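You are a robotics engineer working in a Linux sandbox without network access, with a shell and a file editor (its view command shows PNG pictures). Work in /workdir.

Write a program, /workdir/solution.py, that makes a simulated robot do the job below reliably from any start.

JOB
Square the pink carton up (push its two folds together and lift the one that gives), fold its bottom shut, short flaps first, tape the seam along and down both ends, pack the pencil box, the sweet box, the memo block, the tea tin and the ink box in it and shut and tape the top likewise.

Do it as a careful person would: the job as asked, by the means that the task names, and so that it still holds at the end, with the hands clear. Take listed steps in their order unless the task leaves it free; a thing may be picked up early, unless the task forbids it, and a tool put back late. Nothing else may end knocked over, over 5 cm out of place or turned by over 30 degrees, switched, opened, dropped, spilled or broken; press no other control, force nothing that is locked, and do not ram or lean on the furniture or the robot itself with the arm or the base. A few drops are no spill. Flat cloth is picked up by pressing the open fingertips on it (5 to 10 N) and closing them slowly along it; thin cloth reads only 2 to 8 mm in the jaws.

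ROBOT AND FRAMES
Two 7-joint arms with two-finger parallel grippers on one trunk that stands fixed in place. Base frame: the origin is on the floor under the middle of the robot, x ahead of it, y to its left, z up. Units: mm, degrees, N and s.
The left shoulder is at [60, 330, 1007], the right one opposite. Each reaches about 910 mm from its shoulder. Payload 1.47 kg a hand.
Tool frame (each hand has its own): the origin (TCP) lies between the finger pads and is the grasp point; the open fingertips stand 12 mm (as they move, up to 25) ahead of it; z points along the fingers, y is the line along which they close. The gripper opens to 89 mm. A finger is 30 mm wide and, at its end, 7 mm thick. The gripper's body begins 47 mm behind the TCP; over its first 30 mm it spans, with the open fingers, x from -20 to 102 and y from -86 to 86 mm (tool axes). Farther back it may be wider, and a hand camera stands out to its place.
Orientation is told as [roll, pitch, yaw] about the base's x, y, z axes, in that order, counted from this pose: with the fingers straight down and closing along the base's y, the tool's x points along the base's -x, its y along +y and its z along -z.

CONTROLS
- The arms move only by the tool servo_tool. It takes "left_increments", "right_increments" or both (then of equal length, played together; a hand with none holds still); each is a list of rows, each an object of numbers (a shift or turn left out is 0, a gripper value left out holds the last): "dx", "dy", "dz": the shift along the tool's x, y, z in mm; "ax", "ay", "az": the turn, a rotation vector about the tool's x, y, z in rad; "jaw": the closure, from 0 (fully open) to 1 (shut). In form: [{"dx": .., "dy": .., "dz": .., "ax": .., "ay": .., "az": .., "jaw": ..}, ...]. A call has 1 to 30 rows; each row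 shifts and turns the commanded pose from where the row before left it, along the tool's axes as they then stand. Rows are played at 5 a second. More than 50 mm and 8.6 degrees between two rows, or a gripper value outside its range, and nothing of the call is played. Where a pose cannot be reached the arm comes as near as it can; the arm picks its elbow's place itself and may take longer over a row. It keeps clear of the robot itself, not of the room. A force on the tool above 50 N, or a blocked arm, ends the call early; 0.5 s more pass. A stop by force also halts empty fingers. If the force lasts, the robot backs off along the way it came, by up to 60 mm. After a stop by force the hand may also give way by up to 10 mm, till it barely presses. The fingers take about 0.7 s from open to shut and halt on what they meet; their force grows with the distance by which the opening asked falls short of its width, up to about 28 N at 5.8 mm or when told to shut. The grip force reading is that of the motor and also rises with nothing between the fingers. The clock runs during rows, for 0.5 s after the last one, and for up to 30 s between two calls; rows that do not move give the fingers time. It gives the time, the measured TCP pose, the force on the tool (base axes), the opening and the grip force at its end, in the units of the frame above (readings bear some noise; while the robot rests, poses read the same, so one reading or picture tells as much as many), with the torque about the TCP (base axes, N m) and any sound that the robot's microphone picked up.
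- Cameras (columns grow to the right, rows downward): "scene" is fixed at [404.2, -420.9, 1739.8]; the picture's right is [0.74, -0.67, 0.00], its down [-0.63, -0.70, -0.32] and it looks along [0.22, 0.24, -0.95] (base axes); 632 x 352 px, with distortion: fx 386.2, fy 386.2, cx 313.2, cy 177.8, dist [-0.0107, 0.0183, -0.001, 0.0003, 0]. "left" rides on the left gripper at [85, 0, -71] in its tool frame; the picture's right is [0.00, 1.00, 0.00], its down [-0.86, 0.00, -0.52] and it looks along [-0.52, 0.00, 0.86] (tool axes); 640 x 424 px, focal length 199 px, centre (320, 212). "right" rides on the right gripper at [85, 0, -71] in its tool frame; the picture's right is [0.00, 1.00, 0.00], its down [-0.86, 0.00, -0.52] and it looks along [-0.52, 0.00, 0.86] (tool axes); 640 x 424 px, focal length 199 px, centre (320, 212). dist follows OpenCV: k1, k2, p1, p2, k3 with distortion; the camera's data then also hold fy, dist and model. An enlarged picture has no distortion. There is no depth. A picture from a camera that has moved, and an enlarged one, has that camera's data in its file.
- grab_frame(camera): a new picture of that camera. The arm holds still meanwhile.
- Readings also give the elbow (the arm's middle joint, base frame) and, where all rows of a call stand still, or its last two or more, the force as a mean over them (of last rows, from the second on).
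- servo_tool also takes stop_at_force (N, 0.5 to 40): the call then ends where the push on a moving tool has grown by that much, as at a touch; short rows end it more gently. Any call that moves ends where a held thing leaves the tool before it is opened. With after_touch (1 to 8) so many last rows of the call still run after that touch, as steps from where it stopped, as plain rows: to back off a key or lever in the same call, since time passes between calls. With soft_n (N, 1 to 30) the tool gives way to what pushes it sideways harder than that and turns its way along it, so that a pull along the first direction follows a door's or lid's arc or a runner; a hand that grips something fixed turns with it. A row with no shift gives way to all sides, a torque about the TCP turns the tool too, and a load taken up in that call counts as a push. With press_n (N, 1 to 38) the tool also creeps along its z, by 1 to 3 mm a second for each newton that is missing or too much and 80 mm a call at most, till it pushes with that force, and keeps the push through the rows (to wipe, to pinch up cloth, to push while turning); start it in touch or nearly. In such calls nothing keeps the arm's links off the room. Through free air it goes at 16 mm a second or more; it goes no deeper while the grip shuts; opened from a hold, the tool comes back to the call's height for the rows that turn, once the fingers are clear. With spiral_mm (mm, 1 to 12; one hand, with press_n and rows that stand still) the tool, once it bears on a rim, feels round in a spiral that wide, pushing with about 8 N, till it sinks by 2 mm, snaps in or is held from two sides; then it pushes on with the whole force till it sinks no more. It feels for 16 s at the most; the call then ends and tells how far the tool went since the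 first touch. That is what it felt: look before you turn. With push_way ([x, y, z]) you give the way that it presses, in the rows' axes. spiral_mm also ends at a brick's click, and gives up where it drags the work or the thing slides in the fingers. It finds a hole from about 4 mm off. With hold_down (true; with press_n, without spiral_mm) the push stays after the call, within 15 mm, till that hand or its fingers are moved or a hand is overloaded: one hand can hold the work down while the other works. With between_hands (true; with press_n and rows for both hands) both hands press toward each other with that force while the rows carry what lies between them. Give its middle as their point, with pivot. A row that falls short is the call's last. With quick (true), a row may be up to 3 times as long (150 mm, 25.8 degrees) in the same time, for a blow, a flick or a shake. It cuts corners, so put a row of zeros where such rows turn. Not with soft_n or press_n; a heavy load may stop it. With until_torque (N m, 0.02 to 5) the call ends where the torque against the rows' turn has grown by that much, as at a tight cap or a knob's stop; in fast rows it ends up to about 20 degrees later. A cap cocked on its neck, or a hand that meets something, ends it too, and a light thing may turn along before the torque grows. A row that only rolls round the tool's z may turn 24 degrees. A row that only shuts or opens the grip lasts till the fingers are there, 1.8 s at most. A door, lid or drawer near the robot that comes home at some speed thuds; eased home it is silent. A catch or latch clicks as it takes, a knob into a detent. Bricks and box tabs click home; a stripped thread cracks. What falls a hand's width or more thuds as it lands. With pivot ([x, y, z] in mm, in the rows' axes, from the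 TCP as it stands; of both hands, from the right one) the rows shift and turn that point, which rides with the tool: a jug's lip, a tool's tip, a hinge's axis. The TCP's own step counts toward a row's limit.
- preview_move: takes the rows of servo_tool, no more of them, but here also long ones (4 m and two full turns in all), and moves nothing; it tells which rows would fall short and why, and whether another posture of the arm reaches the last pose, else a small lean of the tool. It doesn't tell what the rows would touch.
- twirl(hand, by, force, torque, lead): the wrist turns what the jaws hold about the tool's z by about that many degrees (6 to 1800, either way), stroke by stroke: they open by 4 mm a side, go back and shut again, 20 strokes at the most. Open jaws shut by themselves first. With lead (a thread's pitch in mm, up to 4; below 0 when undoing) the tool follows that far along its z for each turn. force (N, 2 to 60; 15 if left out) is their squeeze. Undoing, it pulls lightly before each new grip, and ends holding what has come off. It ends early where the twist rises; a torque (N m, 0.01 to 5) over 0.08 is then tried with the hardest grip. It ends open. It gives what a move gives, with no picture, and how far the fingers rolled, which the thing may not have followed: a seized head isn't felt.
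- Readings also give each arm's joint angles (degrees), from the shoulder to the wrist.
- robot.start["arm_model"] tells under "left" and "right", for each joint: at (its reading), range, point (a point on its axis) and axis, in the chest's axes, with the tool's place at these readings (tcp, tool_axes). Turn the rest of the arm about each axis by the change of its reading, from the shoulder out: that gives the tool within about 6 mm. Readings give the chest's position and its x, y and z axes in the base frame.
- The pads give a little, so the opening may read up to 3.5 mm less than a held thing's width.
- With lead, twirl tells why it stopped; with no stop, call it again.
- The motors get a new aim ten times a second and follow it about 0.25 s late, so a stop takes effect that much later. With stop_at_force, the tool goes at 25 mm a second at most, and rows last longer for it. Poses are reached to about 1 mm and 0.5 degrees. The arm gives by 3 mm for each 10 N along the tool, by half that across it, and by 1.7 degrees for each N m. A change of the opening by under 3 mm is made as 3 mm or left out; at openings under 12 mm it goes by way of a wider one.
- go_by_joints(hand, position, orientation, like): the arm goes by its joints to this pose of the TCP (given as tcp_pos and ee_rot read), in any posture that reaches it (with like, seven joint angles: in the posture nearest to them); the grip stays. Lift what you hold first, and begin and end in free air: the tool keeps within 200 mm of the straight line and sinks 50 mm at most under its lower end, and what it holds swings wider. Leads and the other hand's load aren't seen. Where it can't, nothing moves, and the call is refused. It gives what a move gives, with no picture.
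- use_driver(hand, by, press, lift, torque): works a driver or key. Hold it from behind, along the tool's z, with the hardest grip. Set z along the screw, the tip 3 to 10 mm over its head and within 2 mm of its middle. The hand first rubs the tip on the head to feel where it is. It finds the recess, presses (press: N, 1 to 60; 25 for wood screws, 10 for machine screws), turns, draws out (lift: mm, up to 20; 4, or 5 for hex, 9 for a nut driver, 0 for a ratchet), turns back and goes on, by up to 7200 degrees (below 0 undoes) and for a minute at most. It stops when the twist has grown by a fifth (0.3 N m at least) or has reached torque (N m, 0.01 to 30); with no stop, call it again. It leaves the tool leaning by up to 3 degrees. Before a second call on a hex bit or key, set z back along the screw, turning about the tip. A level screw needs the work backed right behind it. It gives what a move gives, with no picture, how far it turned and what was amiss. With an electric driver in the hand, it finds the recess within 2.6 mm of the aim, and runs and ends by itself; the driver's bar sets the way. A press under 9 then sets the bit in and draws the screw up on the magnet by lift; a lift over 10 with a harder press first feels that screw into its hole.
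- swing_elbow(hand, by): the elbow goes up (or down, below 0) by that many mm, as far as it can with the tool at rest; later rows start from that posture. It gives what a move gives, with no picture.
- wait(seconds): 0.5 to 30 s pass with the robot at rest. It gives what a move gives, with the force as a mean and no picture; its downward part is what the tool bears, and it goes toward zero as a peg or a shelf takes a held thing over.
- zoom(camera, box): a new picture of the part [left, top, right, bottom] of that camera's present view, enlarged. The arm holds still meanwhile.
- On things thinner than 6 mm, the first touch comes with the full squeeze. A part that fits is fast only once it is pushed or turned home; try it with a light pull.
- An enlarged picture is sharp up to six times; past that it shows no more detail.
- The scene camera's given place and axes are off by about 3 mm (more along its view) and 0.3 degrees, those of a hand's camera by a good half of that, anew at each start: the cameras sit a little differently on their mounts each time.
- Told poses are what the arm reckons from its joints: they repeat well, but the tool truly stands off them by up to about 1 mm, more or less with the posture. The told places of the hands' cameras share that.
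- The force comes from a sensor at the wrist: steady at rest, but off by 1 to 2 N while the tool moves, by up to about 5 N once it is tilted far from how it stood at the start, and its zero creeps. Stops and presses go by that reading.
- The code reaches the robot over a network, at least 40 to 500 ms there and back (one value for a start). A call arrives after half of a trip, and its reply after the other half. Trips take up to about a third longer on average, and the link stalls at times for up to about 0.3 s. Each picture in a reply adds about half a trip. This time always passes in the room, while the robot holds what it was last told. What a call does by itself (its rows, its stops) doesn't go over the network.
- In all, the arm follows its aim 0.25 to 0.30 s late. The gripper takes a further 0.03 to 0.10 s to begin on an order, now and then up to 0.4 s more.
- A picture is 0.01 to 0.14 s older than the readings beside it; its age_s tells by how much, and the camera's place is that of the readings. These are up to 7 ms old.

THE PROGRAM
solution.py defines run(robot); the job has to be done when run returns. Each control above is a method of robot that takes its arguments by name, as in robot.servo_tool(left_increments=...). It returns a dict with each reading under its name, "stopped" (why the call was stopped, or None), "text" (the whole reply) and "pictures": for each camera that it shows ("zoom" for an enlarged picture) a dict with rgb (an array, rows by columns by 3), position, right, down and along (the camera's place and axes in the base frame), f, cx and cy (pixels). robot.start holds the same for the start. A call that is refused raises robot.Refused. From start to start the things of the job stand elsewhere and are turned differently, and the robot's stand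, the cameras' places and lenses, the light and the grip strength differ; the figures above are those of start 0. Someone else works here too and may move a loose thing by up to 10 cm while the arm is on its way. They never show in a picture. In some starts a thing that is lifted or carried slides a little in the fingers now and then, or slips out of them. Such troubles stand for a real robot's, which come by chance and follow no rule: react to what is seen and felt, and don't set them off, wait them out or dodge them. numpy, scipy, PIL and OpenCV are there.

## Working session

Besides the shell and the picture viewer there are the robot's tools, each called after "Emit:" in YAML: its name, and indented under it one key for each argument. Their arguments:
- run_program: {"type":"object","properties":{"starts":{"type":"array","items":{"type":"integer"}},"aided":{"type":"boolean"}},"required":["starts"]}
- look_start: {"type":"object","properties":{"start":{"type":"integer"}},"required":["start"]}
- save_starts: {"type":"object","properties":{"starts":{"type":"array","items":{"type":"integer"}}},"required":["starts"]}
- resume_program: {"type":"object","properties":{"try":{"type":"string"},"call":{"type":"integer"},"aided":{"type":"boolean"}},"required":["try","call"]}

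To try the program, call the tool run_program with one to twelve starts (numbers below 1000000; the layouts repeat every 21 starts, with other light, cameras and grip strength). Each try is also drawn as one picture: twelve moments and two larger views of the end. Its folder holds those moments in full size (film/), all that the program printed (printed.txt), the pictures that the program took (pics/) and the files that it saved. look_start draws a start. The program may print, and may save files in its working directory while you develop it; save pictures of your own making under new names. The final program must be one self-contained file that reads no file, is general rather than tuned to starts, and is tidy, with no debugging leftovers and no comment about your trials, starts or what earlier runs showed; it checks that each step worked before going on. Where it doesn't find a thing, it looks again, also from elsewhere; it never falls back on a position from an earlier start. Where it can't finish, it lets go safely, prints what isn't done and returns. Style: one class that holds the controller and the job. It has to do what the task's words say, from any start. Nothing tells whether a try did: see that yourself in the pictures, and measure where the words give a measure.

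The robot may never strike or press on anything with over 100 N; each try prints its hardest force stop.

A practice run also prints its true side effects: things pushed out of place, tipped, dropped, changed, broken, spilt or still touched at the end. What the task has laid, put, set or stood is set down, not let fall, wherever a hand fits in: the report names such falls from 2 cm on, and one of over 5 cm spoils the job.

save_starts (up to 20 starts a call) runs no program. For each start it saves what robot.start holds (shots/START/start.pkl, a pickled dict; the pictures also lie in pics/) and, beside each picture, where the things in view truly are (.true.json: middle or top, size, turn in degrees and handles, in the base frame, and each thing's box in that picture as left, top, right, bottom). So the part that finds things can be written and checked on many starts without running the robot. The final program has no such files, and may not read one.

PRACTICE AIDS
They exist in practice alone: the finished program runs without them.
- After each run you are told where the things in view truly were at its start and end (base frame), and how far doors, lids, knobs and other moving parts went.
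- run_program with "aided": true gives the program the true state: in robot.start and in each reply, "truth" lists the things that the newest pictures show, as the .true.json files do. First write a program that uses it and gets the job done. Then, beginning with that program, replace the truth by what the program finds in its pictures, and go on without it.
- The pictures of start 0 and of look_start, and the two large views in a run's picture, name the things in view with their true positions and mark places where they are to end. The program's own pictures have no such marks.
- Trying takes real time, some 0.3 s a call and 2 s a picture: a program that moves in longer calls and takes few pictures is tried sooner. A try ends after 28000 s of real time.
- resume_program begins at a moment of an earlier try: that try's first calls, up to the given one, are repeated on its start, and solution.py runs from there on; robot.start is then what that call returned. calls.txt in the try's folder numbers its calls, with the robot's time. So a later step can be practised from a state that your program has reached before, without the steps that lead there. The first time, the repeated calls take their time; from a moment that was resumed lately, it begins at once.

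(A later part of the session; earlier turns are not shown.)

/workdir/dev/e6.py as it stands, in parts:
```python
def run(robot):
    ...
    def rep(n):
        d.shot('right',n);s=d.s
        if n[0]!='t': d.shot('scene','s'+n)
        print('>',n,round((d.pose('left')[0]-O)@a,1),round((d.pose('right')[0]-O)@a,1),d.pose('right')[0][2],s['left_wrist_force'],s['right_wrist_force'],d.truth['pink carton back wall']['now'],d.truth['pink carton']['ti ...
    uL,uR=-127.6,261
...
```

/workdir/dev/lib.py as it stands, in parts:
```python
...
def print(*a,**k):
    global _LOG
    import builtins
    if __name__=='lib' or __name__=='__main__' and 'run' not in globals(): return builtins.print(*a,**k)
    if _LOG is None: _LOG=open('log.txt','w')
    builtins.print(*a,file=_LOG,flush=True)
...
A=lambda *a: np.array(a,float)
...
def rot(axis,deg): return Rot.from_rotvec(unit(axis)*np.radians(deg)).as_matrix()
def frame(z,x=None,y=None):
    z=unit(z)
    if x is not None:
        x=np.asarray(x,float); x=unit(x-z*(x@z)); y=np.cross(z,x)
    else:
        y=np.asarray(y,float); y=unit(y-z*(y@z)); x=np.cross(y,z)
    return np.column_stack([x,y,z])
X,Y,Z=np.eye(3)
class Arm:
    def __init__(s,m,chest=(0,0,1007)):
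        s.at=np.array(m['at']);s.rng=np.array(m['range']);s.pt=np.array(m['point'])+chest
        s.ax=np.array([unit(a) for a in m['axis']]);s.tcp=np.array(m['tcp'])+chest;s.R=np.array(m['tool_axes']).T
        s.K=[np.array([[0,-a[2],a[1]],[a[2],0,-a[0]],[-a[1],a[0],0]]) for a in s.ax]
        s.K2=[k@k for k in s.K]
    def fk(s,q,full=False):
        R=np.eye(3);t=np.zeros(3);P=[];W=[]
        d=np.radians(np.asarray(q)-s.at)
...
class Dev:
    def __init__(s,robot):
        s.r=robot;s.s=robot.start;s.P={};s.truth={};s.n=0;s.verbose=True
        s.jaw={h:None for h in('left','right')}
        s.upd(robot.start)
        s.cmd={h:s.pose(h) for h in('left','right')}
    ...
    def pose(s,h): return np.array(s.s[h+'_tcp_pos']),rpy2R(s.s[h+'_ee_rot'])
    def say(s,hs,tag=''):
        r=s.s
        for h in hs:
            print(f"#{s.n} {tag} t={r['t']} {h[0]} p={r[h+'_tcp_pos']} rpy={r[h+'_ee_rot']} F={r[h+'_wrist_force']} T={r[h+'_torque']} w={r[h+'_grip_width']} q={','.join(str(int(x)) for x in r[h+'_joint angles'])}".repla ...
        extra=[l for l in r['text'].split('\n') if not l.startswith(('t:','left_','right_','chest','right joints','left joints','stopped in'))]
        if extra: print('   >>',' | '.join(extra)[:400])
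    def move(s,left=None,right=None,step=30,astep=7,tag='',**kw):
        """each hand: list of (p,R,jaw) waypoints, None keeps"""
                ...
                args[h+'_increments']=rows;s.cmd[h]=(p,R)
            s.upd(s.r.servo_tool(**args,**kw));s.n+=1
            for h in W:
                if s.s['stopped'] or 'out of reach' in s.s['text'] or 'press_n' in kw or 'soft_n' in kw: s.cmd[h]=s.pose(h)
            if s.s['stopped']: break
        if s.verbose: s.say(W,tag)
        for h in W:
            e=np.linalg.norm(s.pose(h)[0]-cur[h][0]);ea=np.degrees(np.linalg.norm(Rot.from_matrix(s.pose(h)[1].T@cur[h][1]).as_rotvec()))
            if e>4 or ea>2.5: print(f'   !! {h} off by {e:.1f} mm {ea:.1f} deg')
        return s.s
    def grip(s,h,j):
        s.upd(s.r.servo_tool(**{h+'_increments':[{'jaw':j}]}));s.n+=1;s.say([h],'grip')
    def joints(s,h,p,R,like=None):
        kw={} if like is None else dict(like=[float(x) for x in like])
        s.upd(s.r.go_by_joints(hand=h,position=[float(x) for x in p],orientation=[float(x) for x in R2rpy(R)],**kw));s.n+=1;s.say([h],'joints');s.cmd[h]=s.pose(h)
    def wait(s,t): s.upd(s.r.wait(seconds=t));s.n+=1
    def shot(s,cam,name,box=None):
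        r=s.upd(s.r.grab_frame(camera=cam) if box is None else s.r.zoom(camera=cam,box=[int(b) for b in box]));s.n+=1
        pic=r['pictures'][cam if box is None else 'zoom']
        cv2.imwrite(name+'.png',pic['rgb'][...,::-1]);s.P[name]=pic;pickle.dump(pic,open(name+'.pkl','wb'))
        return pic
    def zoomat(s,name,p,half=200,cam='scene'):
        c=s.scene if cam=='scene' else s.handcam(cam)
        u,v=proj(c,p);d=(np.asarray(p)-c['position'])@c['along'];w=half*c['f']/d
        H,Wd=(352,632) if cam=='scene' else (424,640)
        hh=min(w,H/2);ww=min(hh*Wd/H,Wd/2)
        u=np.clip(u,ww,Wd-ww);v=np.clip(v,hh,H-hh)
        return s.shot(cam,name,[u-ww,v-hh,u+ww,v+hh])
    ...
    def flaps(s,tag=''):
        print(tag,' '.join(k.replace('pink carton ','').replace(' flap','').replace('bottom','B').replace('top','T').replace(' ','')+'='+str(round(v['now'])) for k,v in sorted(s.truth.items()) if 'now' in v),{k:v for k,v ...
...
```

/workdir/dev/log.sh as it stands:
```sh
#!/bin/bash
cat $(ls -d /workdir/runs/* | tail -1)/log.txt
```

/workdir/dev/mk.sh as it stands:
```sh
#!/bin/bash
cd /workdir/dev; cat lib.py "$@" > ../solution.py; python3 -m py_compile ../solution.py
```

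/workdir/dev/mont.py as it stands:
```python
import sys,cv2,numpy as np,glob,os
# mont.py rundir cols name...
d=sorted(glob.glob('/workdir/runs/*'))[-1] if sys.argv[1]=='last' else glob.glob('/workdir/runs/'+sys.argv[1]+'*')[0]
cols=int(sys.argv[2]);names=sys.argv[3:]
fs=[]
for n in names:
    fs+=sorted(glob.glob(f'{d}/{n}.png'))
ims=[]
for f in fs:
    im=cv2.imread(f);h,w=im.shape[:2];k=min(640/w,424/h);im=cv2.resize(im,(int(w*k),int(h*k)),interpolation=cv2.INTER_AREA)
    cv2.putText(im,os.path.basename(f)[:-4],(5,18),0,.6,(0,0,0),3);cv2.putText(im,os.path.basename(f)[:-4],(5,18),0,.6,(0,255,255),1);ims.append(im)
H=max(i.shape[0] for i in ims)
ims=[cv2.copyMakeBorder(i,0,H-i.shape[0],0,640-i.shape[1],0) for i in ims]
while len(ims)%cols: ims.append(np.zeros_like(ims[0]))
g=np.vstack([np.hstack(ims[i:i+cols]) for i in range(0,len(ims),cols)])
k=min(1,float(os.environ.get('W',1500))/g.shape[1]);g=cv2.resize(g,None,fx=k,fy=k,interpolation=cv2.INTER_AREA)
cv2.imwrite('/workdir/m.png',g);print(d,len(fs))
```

Emit:
resume_program:
  try: "010_start7"
  call: 50
  aided: true

```text
start 7: the program ran to its end; ended at 98 s after 24 calls; force stops 0; side effects: parcel front bottom is still touched; picture: runs/012_start7/film.png
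truly, at the start (base frame, mm): pink carton middle [667.0, -148.0, 742.0], turned -88.0 degrees; pencil box middle [769.0, 140.0, 751.0], turned -76.0 degrees; pink carton inside top [622.0, -149.0, 818.0], turned -88.0 degrees; sweet box middle [584.0, 42.0, 753.0], turned 152.0 degrees; memo block middle [712.0, 270.0, 755.0], turned -30.0 degrees; tea tin middle [596.0, 161.0, 759.0], turned -148.0 degrees; ink box middle [684.0, 148.0, 760.0], turned -116.0 degrees; pink carton back bottom flap middle [582.0, -301.0, 751.0], turned to 0.0 degrees (shut 90.0, open 0.0); pink carton back wall middle [671.0, -298.0, 751.0], turned to 178.0 degrees (shut 90.0, open 0.0); pink carton front bottom flap middle [578.0, -151.0, 742.0], turned to 0.0 degrees (shut 90.0, open 0.0); pink carton left bottom flap middle [581.0, -120.0, 748.0], turned to 0.0 degrees (shut 90.0, open 0.0); pink carton back top flap middle [760.0, -295.0, 751.0], turned to 0.0 degrees (shut 90.0, open 0.0); pink carton left wall middle [666.0, -118.0, 748.0], turned to 2.0 degrees (shut 90.0, open 0.0); blue tape gun middle [668.0, -523.0, 769.0], turned 2.0 degrees; pink carton front top flap middle [755.0, -145.0, 742.0], turned to 0.0 degrees (shut 90.0, open 0.0); pink carton left top flap middle [751.0, -115.0, 748.0], turned to 0.0 degrees (shut 90.0, open 0.0)
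truly, at the end (base frame, mm): pink carton middle [675.0, -89.0, 742.0], turned -79.0 degrees; pencil box middle [769.0, 140.0, 751.0], turned -76.0 degrees; pink carton inside top [631.0, -98.0, 818.0], turned -79.0 degrees; sweet box middle [573.0, 63.0, 753.0], turned 162.0 degrees; memo block middle [712.0, 270.0, 755.0], turned -30.0 degrees; tea tin middle [596.0, 161.0, 759.0], turned -148.0 degrees; ink box middle [684.0, 148.0, 760.0], turned -116.0 degrees; pink carton front bottom flap middle [587.0, -106.0, 742.0], turned to -0.0 degrees (shut 90.0, open 0.0); pink carton right bottom flap middle [612.0, -212.0, 818.0], turned to -0.0 degrees (shut 90.0, open 0.0); pink carton back bottom flap middle [588.0, -110.0, 894.0], turned to 1.5 degrees (shut 90.0, open 0.0); pink carton left bottom flap middle [571.0, -3.0, 819.0], turned to 0.2 degrees (shut 90.0, open 0.0); pink carton right wall middle [695.0, -196.0, 819.0], turned to 88.5 degrees (shut 90.0, open 0.0); pink carton back wall middle [675.0, -93.0, 895.0], turned to 91.5 degrees (shut 90.0, open 0.0); pink carton left wall middle [654.0, 14.0, 819.0], turned to 88.5 degrees (shut 90.0, open 0.0); pink carton front top flap middle [762.0, -72.0, 742.0], turned to 0.3 degrees (shut 90.0, open 0.0); pink carton right top flap middle [779.0, -180.0, 818.0], turned to -0.0 degrees (shut 90.0, open 0.0)
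truly, parts that move: pink carton back bottom flap turns from 90 (shut) to 0 (open) degrees: 0 at the start, 0 to 1.6 on the way, 1.5 at the end; pink carton back wall turns from 90 (shut) to 0 (open) degrees: 178 at the start, 45 to 178 on the way, 91.5 at the end; pink carton front bottom flap turns from 90 (shut) to 0 (open) degrees: 0 at the start, 0 to 0.4 on the way, -0 at the end; pink carton left bottom flap turns from 90 (shut) to 0 (open) degrees: 0 at the start, 0 to 0.2 on the way, 0.2 at the end; pink carton back top flap turns from 90 (shut) to 0 (open) degrees: 0 at the start, 0 to 0.1 on the way, 0.1 at the end; pink carton left wall turns from 90 (shut) to 0 (open) degrees: 2 at the start, 2 to 111.2 on the way, 88.5 at the end; pink carton front top flap turns from 90 (shut) to 0 (open) degrees: 0 at the start, 0 to 0.3 on the way, 0.3 at the end; pink carton left top flap turns from 90 (shut) to 0 (open) degrees: 0 at the start, 0 to 0 on the way, 0 at the end
```

```bash
cd /workdir/dev; ./log.sh | cut -c1-220; python3 mont.py last 3 spress so120 so150 send o135 r150
```

```text
#1  t=63.7 l p=[538.0 -139.3 780.0] rpy=[0.2 54.5 -178.9] F=[-0.8 0.1 -0.3] T=[-0.02 -0.07 0.01] w=35.2 q=-100,-48,147,99,-70,24,126 
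#2  t=65.5 l p=[538.3 -139.8 769.7] rpy=[0.2 54.6 -178.9] F=[0.0 0.1 0.7] T=[0.0 -0.03 0.01] w=35.2 q=-100,-50,146,98,-70,23,127 stopped in row 6 (left hand): the force on th
   !! left off by 10.2 mm 0.2 deg
#3  t=66.3 l p=[538.6 -140.1 769.3] rpy=[0.3 54.6 -178.7] F=[-3.4 1.9 11.7] T=[0.11 -0.07 0.09] w=35.6 q=-100,-51,146,98,-70,23,127 
   !! left off by 7.6 mm 0.2 deg
> press [-3.4, 1.9, 11.7] [0.0, 0.2, 0.2] None
 backB=0 backT=0 backwall=134 frontB=0 frontT=0 leftB=0 leftT=0 leftwall=46 rightB=0 rightwall=46 {'centre': [665.0, -127.0, 742.0], 'yaw': -89.0, 'tilt': 0}
> o120 [-2.7, 1.7, 11.6] [0.0, -0.5, 1.0] None
 backB=2 backT=0 backwall=56 frontB=0 frontT=0 leftB=0 leftT=0 leftwall=46 rightB=0 rightT=0 rightwall=124 {'centre': [666.0, -127.0, 742.0], 'yaw': -89.0, 'tilt': 0}
> r120 [-2.4, 1.4, 11.4] [0.0, 0.2, 0.0] None
 backB=2 backT=0 backwall=69 frontB=0 frontT=0 leftB=0 leftT=0 leftwall=111 rightB=0 rightT=0 rightwall=111 {'centre': [666.0, -127.0, 742.0], 'yaw': -89.0, 'tilt': 0}
   !! right off by 11.0 mm 0.4 deg
> o135 [-0.8, 3.1, 10.7] [-2.4, -9.9, 13.5] None
 backB=2 backT=0 backwall=45 frontB=0 frontT=0 leftB=0 leftT=0 leftwall=111 rightB=0 rightT=0 rightwall=135 {'centre': [668.0, -122.0, 742.0], 'yaw': -88.0, 'tilt': 0}
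> r135 [-0.8, 3.2, 11.1] [0.0, 0.0, 0.2] None
 backB=2 backT=0 backwall=69 frontB=0 frontT=0 leftB=0 leftT=0 leftwall=111 rightB=0 rightT=0 rightwall=111 {'centre': [668.0, -122.0, 742.0], 'yaw': -88.0, 'tilt': 0}
   !! right off by 25.9 mm 2.9 deg
> o150 [0.1, 4.4, 11.1] [11.0, -9.8, 23.8] None
 backB=2 backT=0 backwall=45 frontB=0 frontT=0 leftB=0 leftT=0 leftwall=111 rightB=0 rightT=0 rightwall=135 {'centre': [675.0, -90.0, 742.0], 'yaw': -79.0, 'tilt': 0}
   !! right off by 195.1 mm 0.2 deg
> r150 [-0.8, 1.1, 2.3] [0.3, -0.4, 0.7] stopped in row 5 (right hand): the held thing left the tool; the commanded pose is now the measured one
 backB=2 backT=0 backwall=54 frontB=0 frontT=0 leftB=0 leftT=0 leftwall=111 rightB=0 rightT=0 rightwall=126 {'centre': [674.0, -89.0, 742.0], 'yaw': -79.0, 'tilt': 0}
> end [-0.2, 0.8, 2.2] [-0.1, 0.3, -0.1] None
 backB=2 backT=0 backwall=92 frontB=0 frontT=0 leftB=0 leftT=0 leftwall=88 rightB=0 rightT=0 rightwall=88 {'centre': [675.0, -89.0, 742.0], 'yaw': -79.0, 'tilt': 0}
/workdir/runs/012_start7 6
```

```bash
cd /workdir/dev; tail -1 ../runs/012_start7/calls.txt
cat > e8.py <<'EOF'
def run(robot):
    d=Dev(robot);d.verbose=False
    O=A(675,-89,740);a=rot(Z,-79)@X;b=np.cross(Z,a)
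    P=lambda u,v,z:O+u*a+v*b+z*Z
    def rep(n,pic=False):
        d.shot('right',n);s=d.s
        if pic: d.zoomat('s'+n,P(0,0,80),250)
        print('>',n,s['left_wrist_force'],s['right_wrist_force'],s['stopped'],end=' ');d.flaps()
    tip=lambda p,R,z=25,x=0:p-R@A(x,0,z)
    p,R=d.pose('left');Rl=frame(-Z+.5*a,x=-a)
    d.move(left=[(p+15*Z-100*b,R),(p+250*Z-120*b,R),(tip(P(-90,0,220),Rl),Rl,.3),(tip(P(-90,0,165),Rl,x=16),Rl)],step=45)
    d.move(left=(tip(P(-90,0,140),Rl,x=16),Rl),step=3,stop_at_force=3)
    d.move(left=(d.pose('left')[0]-5*Z,Rl));rep('press',True)
    Rr=frame(b-.25*Z,x=Z)
    def F(ph,r=48):
        t=np.radians(ph);dr=-np.sin(t)*a-np.cos(t)*b;n=np.cos(t)*a-np.sin(t)*b
        return tip(P(106,-46,78)+r*dr+n*(2+7*abs(np.cos(t))),Rr)
    d.move(right=[(P(200,-200,280),frame(-Z,x=b),1),(P(160,-220,150),Rr),(F(0)+20*a,Rr)],step=45)
    for top in (30,60,90,105,120,135):
        d.move(right=[(F(t),Rr) for t in range(0,top+1,5)],step=15);rep(f'o{top}',top==120)
        d.move(right=[(F(t),Rr) for t in range(top,-1,-5)],step=15);rep(f'r{top}')
    # long flap
    d.move(right=[(F(0)-80*b,Rr),(P(0,-200,230),Rr)])
    Rr=frame(b-.8*Z,x=Z)
    def G(ph,r=48):
        t=np.radians(ph);dr=-np.sin(t)*Z-np.cos(t)*b;n=np.cos(t)*Z-np.sin(t)*b
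        return P(20,-51,155)+r*dr+n*2-Rr@A(-16 if ph<50 else 16,0,25)
    d.move(right=(G(0)+20*Z,Rr))
    for top in (45,80):
        d.move(right=[(G(t),Rr) for t in range(0,top+1,5)],step=15);rep(f'lo{top}',True)
        d.move(right=[(G(t),Rr) for t in range(top,-1,-5)],step=15);rep(f'lr{top}')
EOF
./mk.sh e8.py
```

```text
74 98.1 s zoom
```

Emit:
resume_program:
  try: "012_start7"
  call: 73
  aided: true

```text
start 7: the program ran to its end; ended at 145 s after 45 calls; force stops 0; side effects: parcel back is still touched; parcel back bottom is still touched; picture: runs/013_start7/film.png
truly, at the start (base frame, mm): pink carton middle [667.0, -148.0, 742.0], turned -88.0 degrees; pencil box middle [769.0, 140.0, 751.0], turned -76.0 degrees; pink carton inside top [622.0, -149.0, 818.0], turned -88.0 degrees; sweet box middle [584.0, 42.0, 753.0], turned 152.0 degrees; memo block middle [712.0, 270.0, 755.0], turned -30.0 degrees; tea tin middle [596.0, 161.0, 759.0], turned -148.0 degrees; ink box middle [684.0, 148.0, 760.0], turned -116.0 degrees; pink carton back bottom flap middle [582.0, -301.0, 751.0], turned to 0.0 degrees (shut 90.0, open 0.0); pink carton back wall middle [671.0, -298.0, 751.0], turned to 178.0 degrees (shut 90.0, open 0.0); pink carton front bottom flap middle [578.0, -151.0, 742.0], turned to 0.0 degrees (shut 90.0, open 0.0); pink carton left bottom flap middle [581.0, -120.0, 748.0], turned to 0.0 degrees (shut 90.0, open 0.0); pink carton back top flap middle [760.0, -295.0, 751.0], turned to 0.0 degrees (shut 90.0, open 0.0); pink carton left wall middle [666.0, -118.0, 748.0], turned to 2.0 degrees (shut 90.0, open 0.0); blue tape gun middle [668.0, -523.0, 769.0], turned 2.0 degrees; pink carton front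 top flap middle [755.0, -145.0, 742.0], turned to 0.0 degrees (shut 90.0, open 0.0); pink carton left top flap middle [751.0, -115.0, 748.0], turned to 0.0 degrees (shut 90.0, open 0.0)
truly, at the end (base frame, mm): pink carton middle [707.0, 30.0, 742.0], turned -92.0 degrees; pencil box middle [779.0, 200.0, 751.0], turned -66.0 degrees; pink carton inside top [662.0, 31.0, 818.0], turned -92.0 degrees; sweet box middle [593.0, 162.0, 753.0], turned 179.0 degrees; memo block middle [712.0, 270.0, 755.0], turned -30.0 degrees; tea tin middle [601.0, 209.0, 759.0], turned -137.0 degrees; pink carton back bottom flap middle [617.0, -6.0, 890.0], turned to 0.3 degrees (shut 90.0, open 0.0); pink carton back wall middle [705.0, -9.0, 890.0], turned to 105.0 degrees (shut 90.0, open 0.0); pink carton right bottom flap middle [617.0, -92.0, 816.0], turned to 1.4 degrees (shut 90.0, open 0.0); pink carton back top flap middle [794.0, -12.0, 890.0], turned to 0.1 degrees (shut 90.0, open 0.0); pink carton right wall middle [702.0, -97.0, 816.0], turned to 75.0 degrees (shut 90.0, open 0.0); pink carton left bottom flap middle [625.0, 120.0, 817.0], turned to 0.7 degrees (shut 90.0, open 0.0); pink carton left wall middle [710.0, 117.0, 817.0], turned to 75.0 degrees (shut 90.0, open 0.0); pink carton front bottom flap middle [618.0, 33.0, 742.0], turned to 0.0 degrees (shut 90.0, open 0.0); pink carton right top flap middle [787.0, -100.0, 815.0], turned to -0.0 degrees (shut 90.0, open 0.0); pink carton left top flap middle [795.0, 114.0, 817.0], turned to 0.5 degrees (shut 90.0, open 0.0)
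truly, parts that move: pink carton back bottom flap turns from 90 (shut) to 0 (open) degrees: 0 at the start, 0 to 1.6 on the way, 0.3 at the end; pink carton back wall turns from 90 (shut) to 0 (open) degrees: 178 at the start, 45 to 178 on the way, 105 at the end; pink carton front bottom flap turns from 90 (shut) to 0 (open) degrees: 0 at the start, 0 to 0.4 on the way, 0 at the end; pink carton left bottom flap turns from 90 (shut) to 0 (open) degrees: 0 at the start, 0 to 0.7 on the way, 0.7 at the end; pink carton back top flap turns from 90 (shut) to 0 (open) degrees: 0 at the start, 0 to 0.1 on the way, 0.1 at the end; pink carton left wall turns from 90 (shut) to 0 (open) degrees: 2 at the start, 2 to 111.2 on the way, 75 at the end; pink carton front top flap turns from 90 (shut) to 0 (open) degrees: 0 at the start, 0 to 0.3 on the way, 0.3 at the end; pink carton left top flap turns from 90 (shut) to 0 (open) degrees: 0 at the start, 0 to 0.5 on the way, 0.5 at the end
```

```bash
cd /workdir/dev; ./log.sh | cut -c1-220; python3 mont.py last 3 spress so120 o90 r135 slo80 lr80
```

```text
   !! left off by 12.6 mm 0.2 deg
   !! left off by 4.8 mm 0.3 deg
> press [-0.2, -0.2, 6.2] [-0.1, 0.0, 0.1] None
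 backB=2 backT=0 backwall=92 frontB=0 frontT=0 leftB=0 leftT=0 leftwall=88 rightB=0 rightT=0 rightwall=88 {'centre': [674.0, -89.0, 742.0], 'yaw': -79.0, 'tilt': 0}
   !! right off by 11.2 mm 0.4 deg
   !! right off by 47.2 mm 1.0 deg
> o30 [-0.3, 0.0, 5.9] [-0.1, 1.6, 0.5] None
 backB=2 backT=0 backwall=92 frontB=0 frontT=0 leftB=0 leftT=0 leftwall=88 rightB=0 rightT=0 rightwall=88 {'centre': [674.0, -89.0, 742.0], 'yaw': -79.0, 'tilt': 0}
   !! right off by 18.5 mm 1.5 deg
> r30 [-0.3, 0.0, 6.0] [0.0, 1.7, 0.4] None
 backB=2 backT=0 backwall=92 frontB=0 frontT=0 leftB=0 leftT=0 leftwall=88 rightB=0 rightT=0 rightwall=88 {'centre': [674.0, -89.0, 742.0], 'yaw': -79.0, 'tilt': 0}
   !! right off by 67.5 mm 1.6 deg
> o60 [-0.4, 0.1, 6.0] [0.0, 1.9, 0.2] None
 backB=2 backT=0 backwall=92 frontB=0 frontT=0 leftB=0 leftT=0 leftwall=88 rightB=0 rightT=0 rightwall=88 {'centre': [674.0, -89.0, 742.0], 'yaw': -79.0, 'tilt': 0}
   !! right off by 11.1 mm 2.0 deg
> r60 [-0.4, 0.0, 6.1] [0.0, 1.8, 0.3] None
 backB=2 backT=0 backwall=92 frontB=0 frontT=0 leftB=0 leftT=0 leftwall=88 rightB=0 rightT=0 rightwall=88 {'centre': [674.0, -89.0, 742.0], 'yaw': -79.0, 'tilt': 0}
   !! right off by 82.5 mm 2.0 deg
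> o90 [-0.5, 0.2, 6.1] [0.0, 1.5, 0.5] None
 backB=2 backT=0 backwall=92 frontB=0 frontT=0 leftB=0 leftT=0 leftwall=88 rightB=0 rightT=0 rightwall=88 {'centre': [674.0, -89.0, 742.0], 'yaw': -79.0, 'tilt': 0}
   !! right off by 7.2 mm 2.5 deg
> r90 [-0.7, 0.7, 6.0] [-0.1, 0.5, 0.0] None
 backB=2 backT=0 backwall=92 frontB=0 frontT=0 leftB=0 leftT=0 leftwall=88 rightB=3 rightT=0 rightwall=88 {'centre': [674.0, -89.0, 742.0], 'yaw': -79.0, 'tilt': 0}
   !! right off by 83.3 mm 2.5 deg
> o105 [-0.9, 0.7, 6.3] [0.5, 0.6, 0.3] None
 backB=2 backT=0 backwall=92 frontB=0 frontT=0 leftB=0 leftT=0 leftwall=88 rightB=4 rightT=0 rightwall=88 {'centre': [674.0, -89.0, 742.0], 'yaw': -79.0, 'tilt': 0}
   !! right off by 7.1 mm 3.0 deg
> r105 [-0.7, 1.2, 6.2] [-0.9, -0.9, 0.0] None
 backB=2 backT=0 backwall=92 frontB=0 frontT=0 leftB=0 leftT=0 leftwall=88 rightB=7 rightT=0 rightwall=88 {'centre': [675.0, -89.0, 742.0], 'yaw': -79.0, 'tilt': 0}
   !! right off by 83.8 mm 3.2 deg
> o120 [-0.7, 1.2, 6.2] [0.1, 0.0, 0.0] None
 backB=2 backT=0 backwall=92 frontB=0 frontT=0 leftB=0 leftT=0 leftwall=88 rightB=6 rightT=0 rightwall=88 {'centre': [675.0, -89.0, 742.0], 'yaw': -79.0, 'tilt': 0}
   !! right off by 9.6 mm 3.0 deg
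> r120 [-0.1, 1.7, 6.0] [-0.7, -1.3, 0.5] None
 backB=2 backT=0 backwall=92 frontB=0 frontT=0 leftB=0 leftT=0 leftwall=88 rightB=8 rightT=0 rightwall=88 {'centre': [676.0, -87.0, 742.0], 'yaw': -79.0, 'tilt': 0}
   !! right off by 83.9 mm 3.0 deg
> o135 [0.0, 1.6, 5.9] [-0.5, -0.4, 0.7] None
 backB=2 backT=0 backwall=92 frontB=0 frontT=0 leftB=0 leftT=0 leftwall=88 rightB=8 rightT=0 rightwall=88 {'centre': [676.0, -87.0, 742.0], 'yaw': -79.0, 'tilt': 0}
   !! right off by 13.3 mm 3.4 deg
> r135 [0.7, 1.9, 5.6] [-0.1, -1.2, -0.4] None
 backB=2 backT=0 backwall=93 frontB=0 frontT=0 leftB=0 leftT=0 leftwall=87 rightB=9 rightT=0 rightwall=87 {'centre': [677.0, -83.0, 742.0], 'yaw': -78.0, 'tilt': 0}
   !! right off by 198.2 mm 3.3 deg
   !! right off by 145.6 mm 23.2 deg
   !! right off by 106.4 mm 21.8 deg
> lo45 [-0.3, 1.2, 5.8] [-1.0, -0.9, -0.2] None
 backB=2 backT=0 backwall=96 frontB=0 frontT=0 leftB=0 leftT=0 leftwall=84 rightB=9 rightT=0 rightwall=84 {'centre': [672.0, -81.0, 745.0], 'yaw': -81.0, 'tilt': 2}
   !! right off by 118.9 mm 20.3 deg
> lr45 [0.6, 1.7, 5.3] [-1.0, -0.9, -0.3] None
 backB=1 backT=0 backwall=99 frontB=0 frontT=0 leftB=0 leftT=0 leftwall=81 rightB=10 rightT=0 rightwall=81 {'centre': [672.0, -75.0, 746.0], 'yaw': -81.0, 'tilt': 2}
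> lo80 [0.9, 1.2, 1.9] [-0.7, 0.2, -1.0] None
 backB=0 backT=0 backwall=118 frontB=0 frontT=0 leftB=1 leftT=0 leftwall=62 rightB=5 rightT=0 rightwall=62 {'centre': [709.0, 29.0, 751.0], 'yaw': -91.0, 'tilt': 5}
> lr80 [0.0, 0.4, 0.5] [0.4, 2.1, 0.6] None
 backB=0 backT=0 backwall=105 frontB=0 frontT=0 leftB=1 leftT=0 leftwall=75 rightB=1 rightT=0 rightwall=75 {'centre': [707.0, 30.0, 742.0], 'yaw': -92.0, 'tilt': 0}
/workdir/runs/013_start7 6
```

View /workdir/m.png

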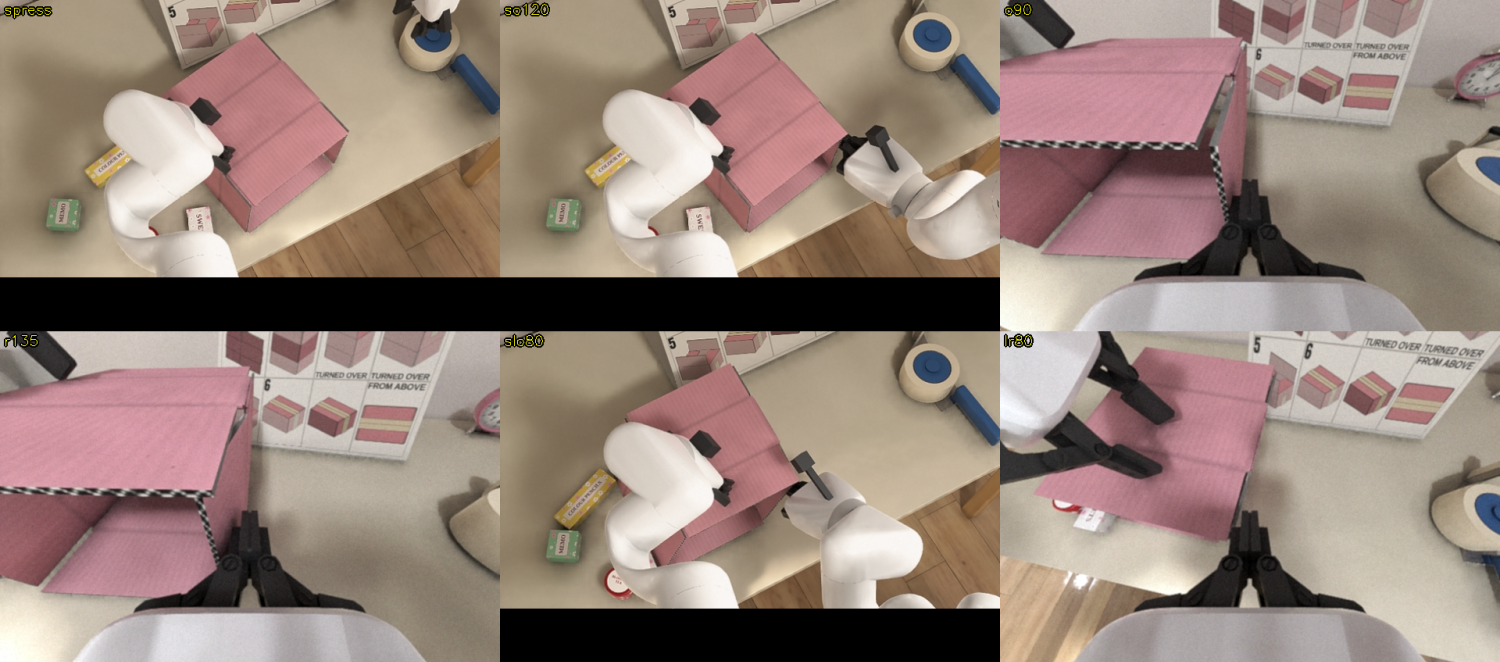

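```bash
cd /workdir/dev; python3 - <<'EOF'
s=open('lib.py').read()
s=s.replace("""            if e>4 or ea>2.5: print(f'   !! {h} off by {e:.1f} mm {ea:.1f} deg')""","""            if (e>4 or ea>2.5) and not s.s['stopped'] and np.linalg.norm(s.s[h+'_wrist_force'])<3:
                print(f'   !! {h} off by {e:.1f} mm {ea:.1f} deg')
                if not s.verbose: s.say([h])
                if s.strict and e>10: raise SystemExit""")
s=s.replace("s.verbose=True","s.verbose=True;s.strict=True")
s=s.replace("raise SystemExit","raise RuntimeError('short')")
open('lib.py','w').write(s)
EOF
./mk.sh e8.py
```

```text
(no output)
```

Emit:
resume_program:
  try: "012_start7"
  call: 73
  aided: true

```text
start 7: the program crashed; ended at 116 s after 7 calls; force stops 0; side effects: parcel back is still touched; picture: runs/014_start7/film.png
truly, at the start (base frame, mm): pink carton middle [667.0, -148.0, 742.0], turned -88.0 degrees; pencil box middle [769.0, 140.0, 751.0], turned -76.0 degrees; pink carton inside top [622.0, -149.0, 818.0], turned -88.0 degrees; sweet box middle [584.0, 42.0, 753.0], turned 152.0 degrees; memo block middle [712.0, 270.0, 755.0], turned -30.0 degrees; tea tin middle [596.0, 161.0, 759.0], turned -148.0 degrees; ink box middle [684.0, 148.0, 760.0], turned -116.0 degrees; pink carton back bottom flap middle [582.0, -301.0, 751.0], turned to 0.0 degrees (shut 90.0, open 0.0); pink carton back wall middle [671.0, -298.0, 751.0], turned to 178.0 degrees (shut 90.0, open 0.0); pink carton front bottom flap middle [578.0, -151.0, 742.0], turned to 0.0 degrees (shut 90.0, open 0.0); pink carton left bottom flap middle [581.0, -120.0, 748.0], turned to 0.0 degrees (shut 90.0, open 0.0); pink carton back top flap middle [760.0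, -295.0, 751.0], turned to 0.0 degrees (shut 90.0, open 0.0); pink carton left wall middle [666.0, -118.0, 748.0], turned to 2.0 degrees (shut 90.0, open 0.0); blue tape gun middle [668.0, -523.0, 769.0], turned 2.0 degrees; pink carton front top flap middle [755.0, -145.0, 742.0], turned to 0.0 degrees (shut 90.0, open 0.0); pink carton left top flap middle [751.0, -115.0, 748.0], turned to 0.0 degrees (shut 90.0, open 0.0)
truly, at the end (base frame, mm): pink carton middle [674.0, -89.0, 742.0], turned -79.0 degrees; pencil box middle [769.0, 140.0, 751.0], turned -76.0 degrees; pink carton inside top [631.0, -98.0, 818.0], turned -79.0 degrees; sweet box middle [573.0, 63.0, 753.0], turned 162.0 degrees; memo block middle [712.0, 270.0, 755.0], turned -30.0 degrees; tea tin middle [596.0, 161.0, 759.0], turned -148.0 degrees; pink carton right bottom flap middle [612.0, -213.0, 818.0], turned to -0.0 degrees (shut 90.0, open 0.0); pink carton back wall middle [675.0, -94.0, 895.0], turned to 92.1 degrees (shut 90.0, open 0.0); pink carton left wall middle [654.0, 13.0, 819.0], turned to 87.9 degrees (shut 90.0, open 0.0); pink carton back top flap middle [763.0, -77.0, 895.0], turned to 0.1 degrees (shut 90.0, open 0.0); pink carton right wall middle [695.0, -197.0, 819.0], turned to 87.9 degrees (shut 90.0, open 0.0); pink carton back bottom flap middle [588.0, -111.0, 894.0], turned to 1.5 degrees (shut 90.0, open 0.0); pink carton left top flap middle [738.0, 29.0, 819.0], turned to 0.0 degrees (shut 90.0, open 0.0); pink carton left bottom flap middle [571.0, -3.0, 819.0], turned to 0.2 degrees (shut 90.0, open 0.0); pink carton front bottom flap middle [587.0, -106.0, 742.0], turned to 0.0 degrees (shut 90.0, open 0.0); pink carton right top flap middle [779.0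, -180.0, 818.0], turned to -0.0 degrees (shut 90.0, open 0.0)
truly, parts that move: pink carton back bottom flap turns from 90 (shut) to 0 (open) degrees: 0 at the start, 0 to 1.5 on the way, 1.5 at the end; pink carton back wall turns from 90 (shut) to 0 (open) degrees: 178 at the start, 91.5 to 178 on the way, 92.1 at the end; pink carton front bottom flap turns from 90 (shut) to 0 (open) degrees: 0 at the start, 0 to 0 on the way, 0 at the end; pink carton left bottom flap turns from 90 (shut) to 0 (open) degrees: 0 at the start, 0 to 0.2 on the way, 0.2 at the end; pink carton back top flap turns from 90 (shut) to 0 (open) degrees: 0 at the start, 0 to 0.1 on the way, 0.1 at the end; pink carton left wall turns from 90 (shut) to 0 (open) degrees: 2 at the start, 2 to 88.5 on the way, 87.9 at the end; pink carton front top flap turns from 90 (shut) to 0 (open) degrees: 0 at the start, 0 to 0.3 on the way, 0.3 at the end; pink carton left top flap turns from 90 (shut) to 0 (open) degrees: 0 at the start, 0 to 0 on the way, 0 at the end
Traceback (most recent call last):
  File "solution.py", line 173, in run
    d.move(right=[(P(200,-200,280),frame(-Z,x=b),1),(P(160,-220,150),Rr),(F(0)+20*a,Rr)],step=45)
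    ~~~~~~^^^^^^^^^^^^^^^^^^^^^^^^^^^^^^^^^^^^^^^^^^^^^^^^^^^^^^^^^^^^^^^^^^^^^^^^^^^^^^^^^^^^^^^
  File "solution.py", line 120, in move
    if s.strict and e>10: raise RuntimeError('short')
                          ^^^^^^^^^^^^^^^^^^^^^^^^^^^
RuntimeError: short
```

```bash
cd /workdir/dev; ./log.sh | cut -c1-420
```

```text
> press [-0.6, -0.2, 6.2] [0.0, 0.0, -0.1] None
 backB=2 backT=0 backwall=92 frontB=0 frontT=0 leftB=0 leftT=0 leftwall=88 rightB=0 rightT=0 rightwall=88 {'centre': [674.0, -89.0, 742.0], 'yaw': -79.0, 'tilt': 0}
   !! right off by 11.2 mm 0.6 deg
#7  t=115.6 r p=[577.7 -250.3 830.2] rpy=[-0.2 76.0 -168.6] F=[-0.3 1.2 0.6] T=[-0.08 0.08 -0.17] w=0.0 q=18,17,-10,147,175,60,-175 
   >> right hand out of reach, approached as far as the arm can: row 29 (row 29: joint 5, 7 at its end (1 is at the shoulder); short by 11.0 mm and 1.0 degrees)
```

```bash
cd /workdir/dev; python3 - <<'EOF'
s=open('e8.py').read()
s=s.replace("d.move(right=[(P(200,-200,280),frame(-Z,x=b),1),(P(160,-220,150),Rr),(F(0)+20*a,Rr)],step=45)",
"d.move(right=[(P(250,-200,280),frame(-Z,x=b),1)]);d.joints('right',P(200,-220,250),Rr,like=[10,10,0,140,0,-50,0]);d.move(right=[(P(160,-220,100),Rr),(F(0)+20*a,Rr)],step=45)")
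s=s.replace("Rr=frame(b-.8*Z,x=Z)","Rr=frame(b-.5*Z,x=Z)")
open('e8.py','w').write(s)
s=open('lib.py').read()
s=s.replace("if s.strict and e>10: raise RuntimeError('short')","if s.strict and e>10: raise Stop()")
s=s.replace("class Arm:","class Stop(Exception): pass\nclass Arm:")
open('lib.py','w').write(s)
EOF
cat > tail.py <<'EOF'
_run=run
def run(robot):
    import traceback
    try: _run(robot)
    except Exception as e: print('EXC',''.join(traceback.format_exc().splitlines(True)[-7:]))
EOF
sed -i 's/cat lib.py "$@"/cat lib.py "$@" tail.py/' mk.sh; ./mk.sh e8.py
```

```text
(no output)
```

Emit:
resume_program:
  try: "012_start7"
  call: 73
  aided: true

```text
start 7: the program ran to its end; ended at 193 s after 46 calls; force stops 0; side effects: none; picture: runs/015_start7/film.png
truly, at the start (base frame, mm): pink carton middle [667.0, -148.0, 742.0], turned -88.0 degrees; pencil box middle [769.0, 140.0, 751.0], turned -76.0 degrees; pink carton inside top [622.0, -149.0, 818.0], turned -88.0 degrees; sweet box middle [584.0, 42.0, 753.0], turned 152.0 degrees; memo block middle [712.0, 270.0, 755.0], turned -30.0 degrees; tea tin middle [596.0, 161.0, 759.0], turned -148.0 degrees; ink box middle [684.0, 148.0, 760.0], turned -116.0 degrees; pink carton back bottom flap middle [582.0, -301.0, 751.0], turned to 0.0 degrees (shut 90.0, open 0.0); pink carton back wall middle [671.0, -298.0, 751.0], turned to 178.0 degrees (shut 90.0, open 0.0); pink carton front bottom flap middle [578.0, -151.0, 742.0], turned to 0.0 degrees (shut 90.0, open 0.0); pink carton left bottom flap middle [581.0, -120.0, 748.0], turned to 0.0 degrees (shut 90.0, open 0.0); pink carton back top flap middle [760.0, -295.0, 751.0], turned to 0.0 degrees (shut 90.0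, open 0.0); pink carton left wall middle [666.0, -118.0, 748.0], turned to 2.0 degrees (shut 90.0, open 0.0); blue tape gun middle [668.0, -523.0, 769.0], turned 2.0 degrees; pink carton front top flap middle [755.0, -145.0, 742.0], turned to 0.0 degrees (shut 90.0, open 0.0); pink carton left top flap middle [751.0, -115.0, 748.0], turned to 0.0 degrees (shut 90.0, open 0.0)
truly, at the end (base frame, mm): pink carton middle [713.0, 9.0, 742.0], turned -76.0 degrees; pencil box middle [765.0, 198.0, 751.0], turned -76.0 degrees; pink carton inside top [670.0, -2.0, 818.0], turned -76.0 degrees; sweet box middle [566.0, 106.0, 753.0], turned -167.0 degrees; memo block middle [711.0, 272.0, 755.0], turned -31.0 degrees; tea tin middle [596.0, 161.0, 759.0], turned -148.0 degrees; pink carton back bottom flap middle [636.0, -51.0, 889.0], turned to 0.7 degrees (shut 90.0, open 0.0); pink carton back wall middle [723.0, -30.0, 890.0], turned to 105.6 degrees (shut 90.0, open 0.0); pink carton left bottom flap middle [610.0, 73.0, 816.0], turned to 0.2 degrees (shut 90.0, open 0.0); pink carton right bottom flap middle [660.0, -133.0, 816.0], turned to 2.9 degrees (shut 90.0, open 0.0); pink carton left wall middle [693.0, 93.0, 816.0], turned to 74.4 degrees (shut 90.0, open 0.0); pink carton back top flap middle [809.0, -9.0, 890.0], turned to 0.1 degrees (shut 90.0, open 0.0); pink carton right wall middle [743.0, -114.0, 815.0], turned to 74.4 degrees (shut 90.0, open 0.0); pink carton front bottom flap middle [627.0, -12.0, 742.0], turned to 0.1 degrees (shut 90.0, open 0.0); pink carton left top flap middle [775.0, 113.0, 816.0], turned to 0.6 degrees (shut 90.0, open 0.0); pink carton right top flap middle [826.0, -94.0, 815.0], turned to -0.0 degrees (shut 90.0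, open 0.0)
truly, parts that move: pink carton back bottom flap turns from 90 (shut) to 0 (open) degrees: 0 at the start, 0 to 1.5 on the way, 0.7 at the end; pink carton back wall turns from 90 (shut) to 0 (open) degrees: 178 at the start, 91.5 to 178 on the way, 105.6 at the end; pink carton front bottom flap turns from 90 (shut) to 0 (open) degrees: 0 at the start, 0 to 0.1 on the way, 0.1 at the end; pink carton left bottom flap turns from 90 (shut) to 0 (open) degrees: 0 at the start, 0 to 0.2 on the way, 0.2 at the end; pink carton back top flap turns from 90 (shut) to 0 (open) degrees: 0 at the start, 0 to 0.1 on the way, 0.1 at the end; pink carton left wall turns from 90 (shut) to 0 (open) degrees: 2 at the start, 2 to 88.5 on the way, 74.4 at the end; pink carton front top flap turns from 90 (shut) to 0 (open) degrees: 0 at the start, 0 to 0.3 on the way, 0.3 at the end; pink carton left top flap turns from 90 (shut) to 0 (open) degrees: 0 at the start, 0 to 0.6 on the way, 0.6 at the end
```

```bash
cd /workdir/dev; ./log.sh | cut -c1-320 | sed 's/backT.*rightB/rightB/'
```

```text
> press [-0.6, -0.2, 6.2] [0.0, 0.0, -0.1] None
 backB=2 rightB=0 rightT=0 rightwall=88 {'centre': [674.0, -89.0, 742.0], 'yaw': -79.0, 'tilt': 0}
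#8 joints t=115.1 r p=[496.6 -327.0 990.0] rpy=[0.0 76.0 -169.1] F=[0.1 1.9 0.3] T=[-0.08 0.1 -0.25] w=0.0 q=-6,0,-9,169,-28,-67,5 
> o30 [0.7, 0.8, 3.9] [-0.8, 0.1, -0.6] None
 backB=1 rightB=9 rightT=0 rightwall=80 {'centre': [675.0, -55.0, 742.0], 'yaw': -82.0, 'tilt': 0}
> r30 [1.2, 0.0, 3.6] [-0.1, 1.8, 0.3] None
 backB=1 rightB=3 rightT=0 rightwall=79 {'centre': [674.0, -55.0, 742.0], 'yaw': -82.0, 'tilt': 0}
> o60 [0.3, 0.9, 1.3] [-0.2, 0.6, -0.5] None
 backB=0 rightB=6 rightT=0 rightwall=75 {'centre': [684.0, -21.0, 742.0], 'yaw': -82.0, 'tilt': 0}
> r60 [0.1, 0.4, 0.4] [0.0, 2.0, 0.3] None
 backB=0 rightB=3 rightT=0 rightwall=75 {'centre': [683.0, -21.0, 742.0], 'yaw': -83.0, 'tilt': 0}
> o90 [0.9, 0.8, 2.0] [-0.4, 0.9, -0.3] None
 backB=1 rightB=5 rightT=0 rightwall=76 {'centre': [696.0, -4.0, 742.0], 'yaw': -79.0, 'tilt': 0}
> r90 [-0.3, 0.0, 1.9] [0.2, 2.0, 0.1] None
 backB=1 rightB=3 rightT=0 rightwall=76 {'centre': [695.0, -4.0, 742.0], 'yaw': -80.0, 'tilt': 0}
> o105 [0.8, 0.8, 1.8] [-0.4, 0.9, 0.3] None
 backB=1 rightB=5 rightT=0 rightwall=76 {'centre': [702.0, 1.0, 742.0], 'yaw': -77.0, 'tilt': 0}
> r105 [-0.3, 0.3, 1.4] [-0.1, 2.0, 0.2] None
 backB=1 rightB=3 rightT=0 rightwall=75 {'centre': [701.0, 2.0, 742.0], 'yaw': -78.0, 'tilt': 0}
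> o120 [0.8, 0.6, 1.5] [-0.7, 1.8, -0.1] None
 backB=1 rightB=4 rightT=0 rightwall=75 {'centre': [708.0, 5.0, 742.0], 'yaw': -75.0, 'tilt': 0}
> r120 [0.1, 0.5, 0.6] [-0.1, 2.0, 0.3] None
 backB=1 rightB=3 rightT=0 rightwall=75 {'centre': [707.0, 6.0, 742.0], 'yaw': -77.0, 'tilt': 0}
> o135 [0.4, 0.6, 0.6] [-0.1, 2.0, 0.1] None
 backB=1 rightB=3 rightT=0 rightwall=75 {'centre': [715.0, 7.0, 742.0], 'yaw': -74.0, 'tilt': 0}
> r135 [0.1, 0.5, 0.3] [-0.2, 2.0, 0.3] None
 backB=1 rightB=3 rightT=0 rightwall=75 {'centre': [713.0, 9.0, 742.0], 'yaw': -76.0, 'tilt': 0}
> lo45 [0.2, 0.2, 0.2] [-0.2, 1.8, 0.4] None
 backB=1 rightB=3 rightT=0 rightwall=74 {'centre': [713.0, 9.0, 742.0], 'yaw': -76.0, 'tilt': 0}
> lr45 [0.1, 0.2, 0.2] [0.0, 1.9, 0.3] None
 backB=1 rightB=3 rightT=0 rightwall=74 {'centre': [713.0, 9.0, 742.0], 'yaw': -76.0, 'tilt': 0}
> lo80 [0.3, 0.2, 0.1] [0.1, 1.9, 0.3] None
 backB=1 rightB=3 rightT=0 rightwall=74 {'centre': [713.0, 9.0, 742.0], 'yaw': -76.0, 'tilt': 0}
> lr80 [0.3, 0.2, 0.1] [0.0, 2.0, 0.2] None
 backB=1 rightB=3 rightT=0 rightwall=74 {'centre': [713.0, 9.0, 742.0], 'yaw': -76.0, 'tilt': 0}
```

```bash
cd /workdir/dev
cat > e9.py <<'EOF'
def gunR(s,lam):
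    t=np.radians(lam);u=-np.cos(t)*Z-np.sin(t)*s;w=np.cross(Z,s);return np.column_stack([u,np.cross(w,u),w])
def run(robot):
    d=Dev(robot)
    g=d.truth['blue tape gun'];print(g)
    hp=A(*g['handles'][0]);G=rot(Z,g['yaw'])
    gam=np.radians(42)
    Rg=frame(A(np.sin(gam),0,-np.cos(gam)),x=X);pg=A(40,0,4)
    R=G@Rg;p=hp+G@pg
    d.joints('right',p+140*Z,R,like=[-15,10,0,130,0,60,0])
    d.move(right=[(p+60*Z,R,.45),(p,R)]);d.shot('right','a0')
    d.grip('right',1);d.shot('right','a1');print(d.truth['blue tape gun'])
    d.move(right=(p+20*Z,R),step=10);d.shot('right','a2');print(d.truth['blue tape gun'])
    d.move(right=(p+200*Z,R));d.wait(1);d.say(['right']);d.shot('right','a3');print(d.truth['blue tape gun'])
    s=-X
    def T(c,lam):
        Gw=gunR(s,lam);return (c+Gw@(pg-A(234,-35,0)),Gw@Rg)
    c0=A(680,-470,752)
    d.move(right=T(c0+80*Z,30));d.shot('right','a4');print(d.truth['blue tape gun'])
    Rl=frame(-Y-.35*Z,x=Z)@rot(Y,20)
    Rl=frame(-Y-.1*Z,x=Z)
    d.joints('left',A(600,-200,880),Rl,like=[60,40,0,60,0,30,0])
    d.move(left=(A(620,-290,820),Rl))
    d.shot('left','l0')
    d.move(right=T(c0+15*Z,30))
    d.move(right=T(c0-10*Z,30),step=2,stop_at_force=3)
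    d.zoomat('l1',c0,80,'left')
    d.zoomat('s',c0,150)
EOF
./mk.sh e9.py
```

```text
(no output)
```

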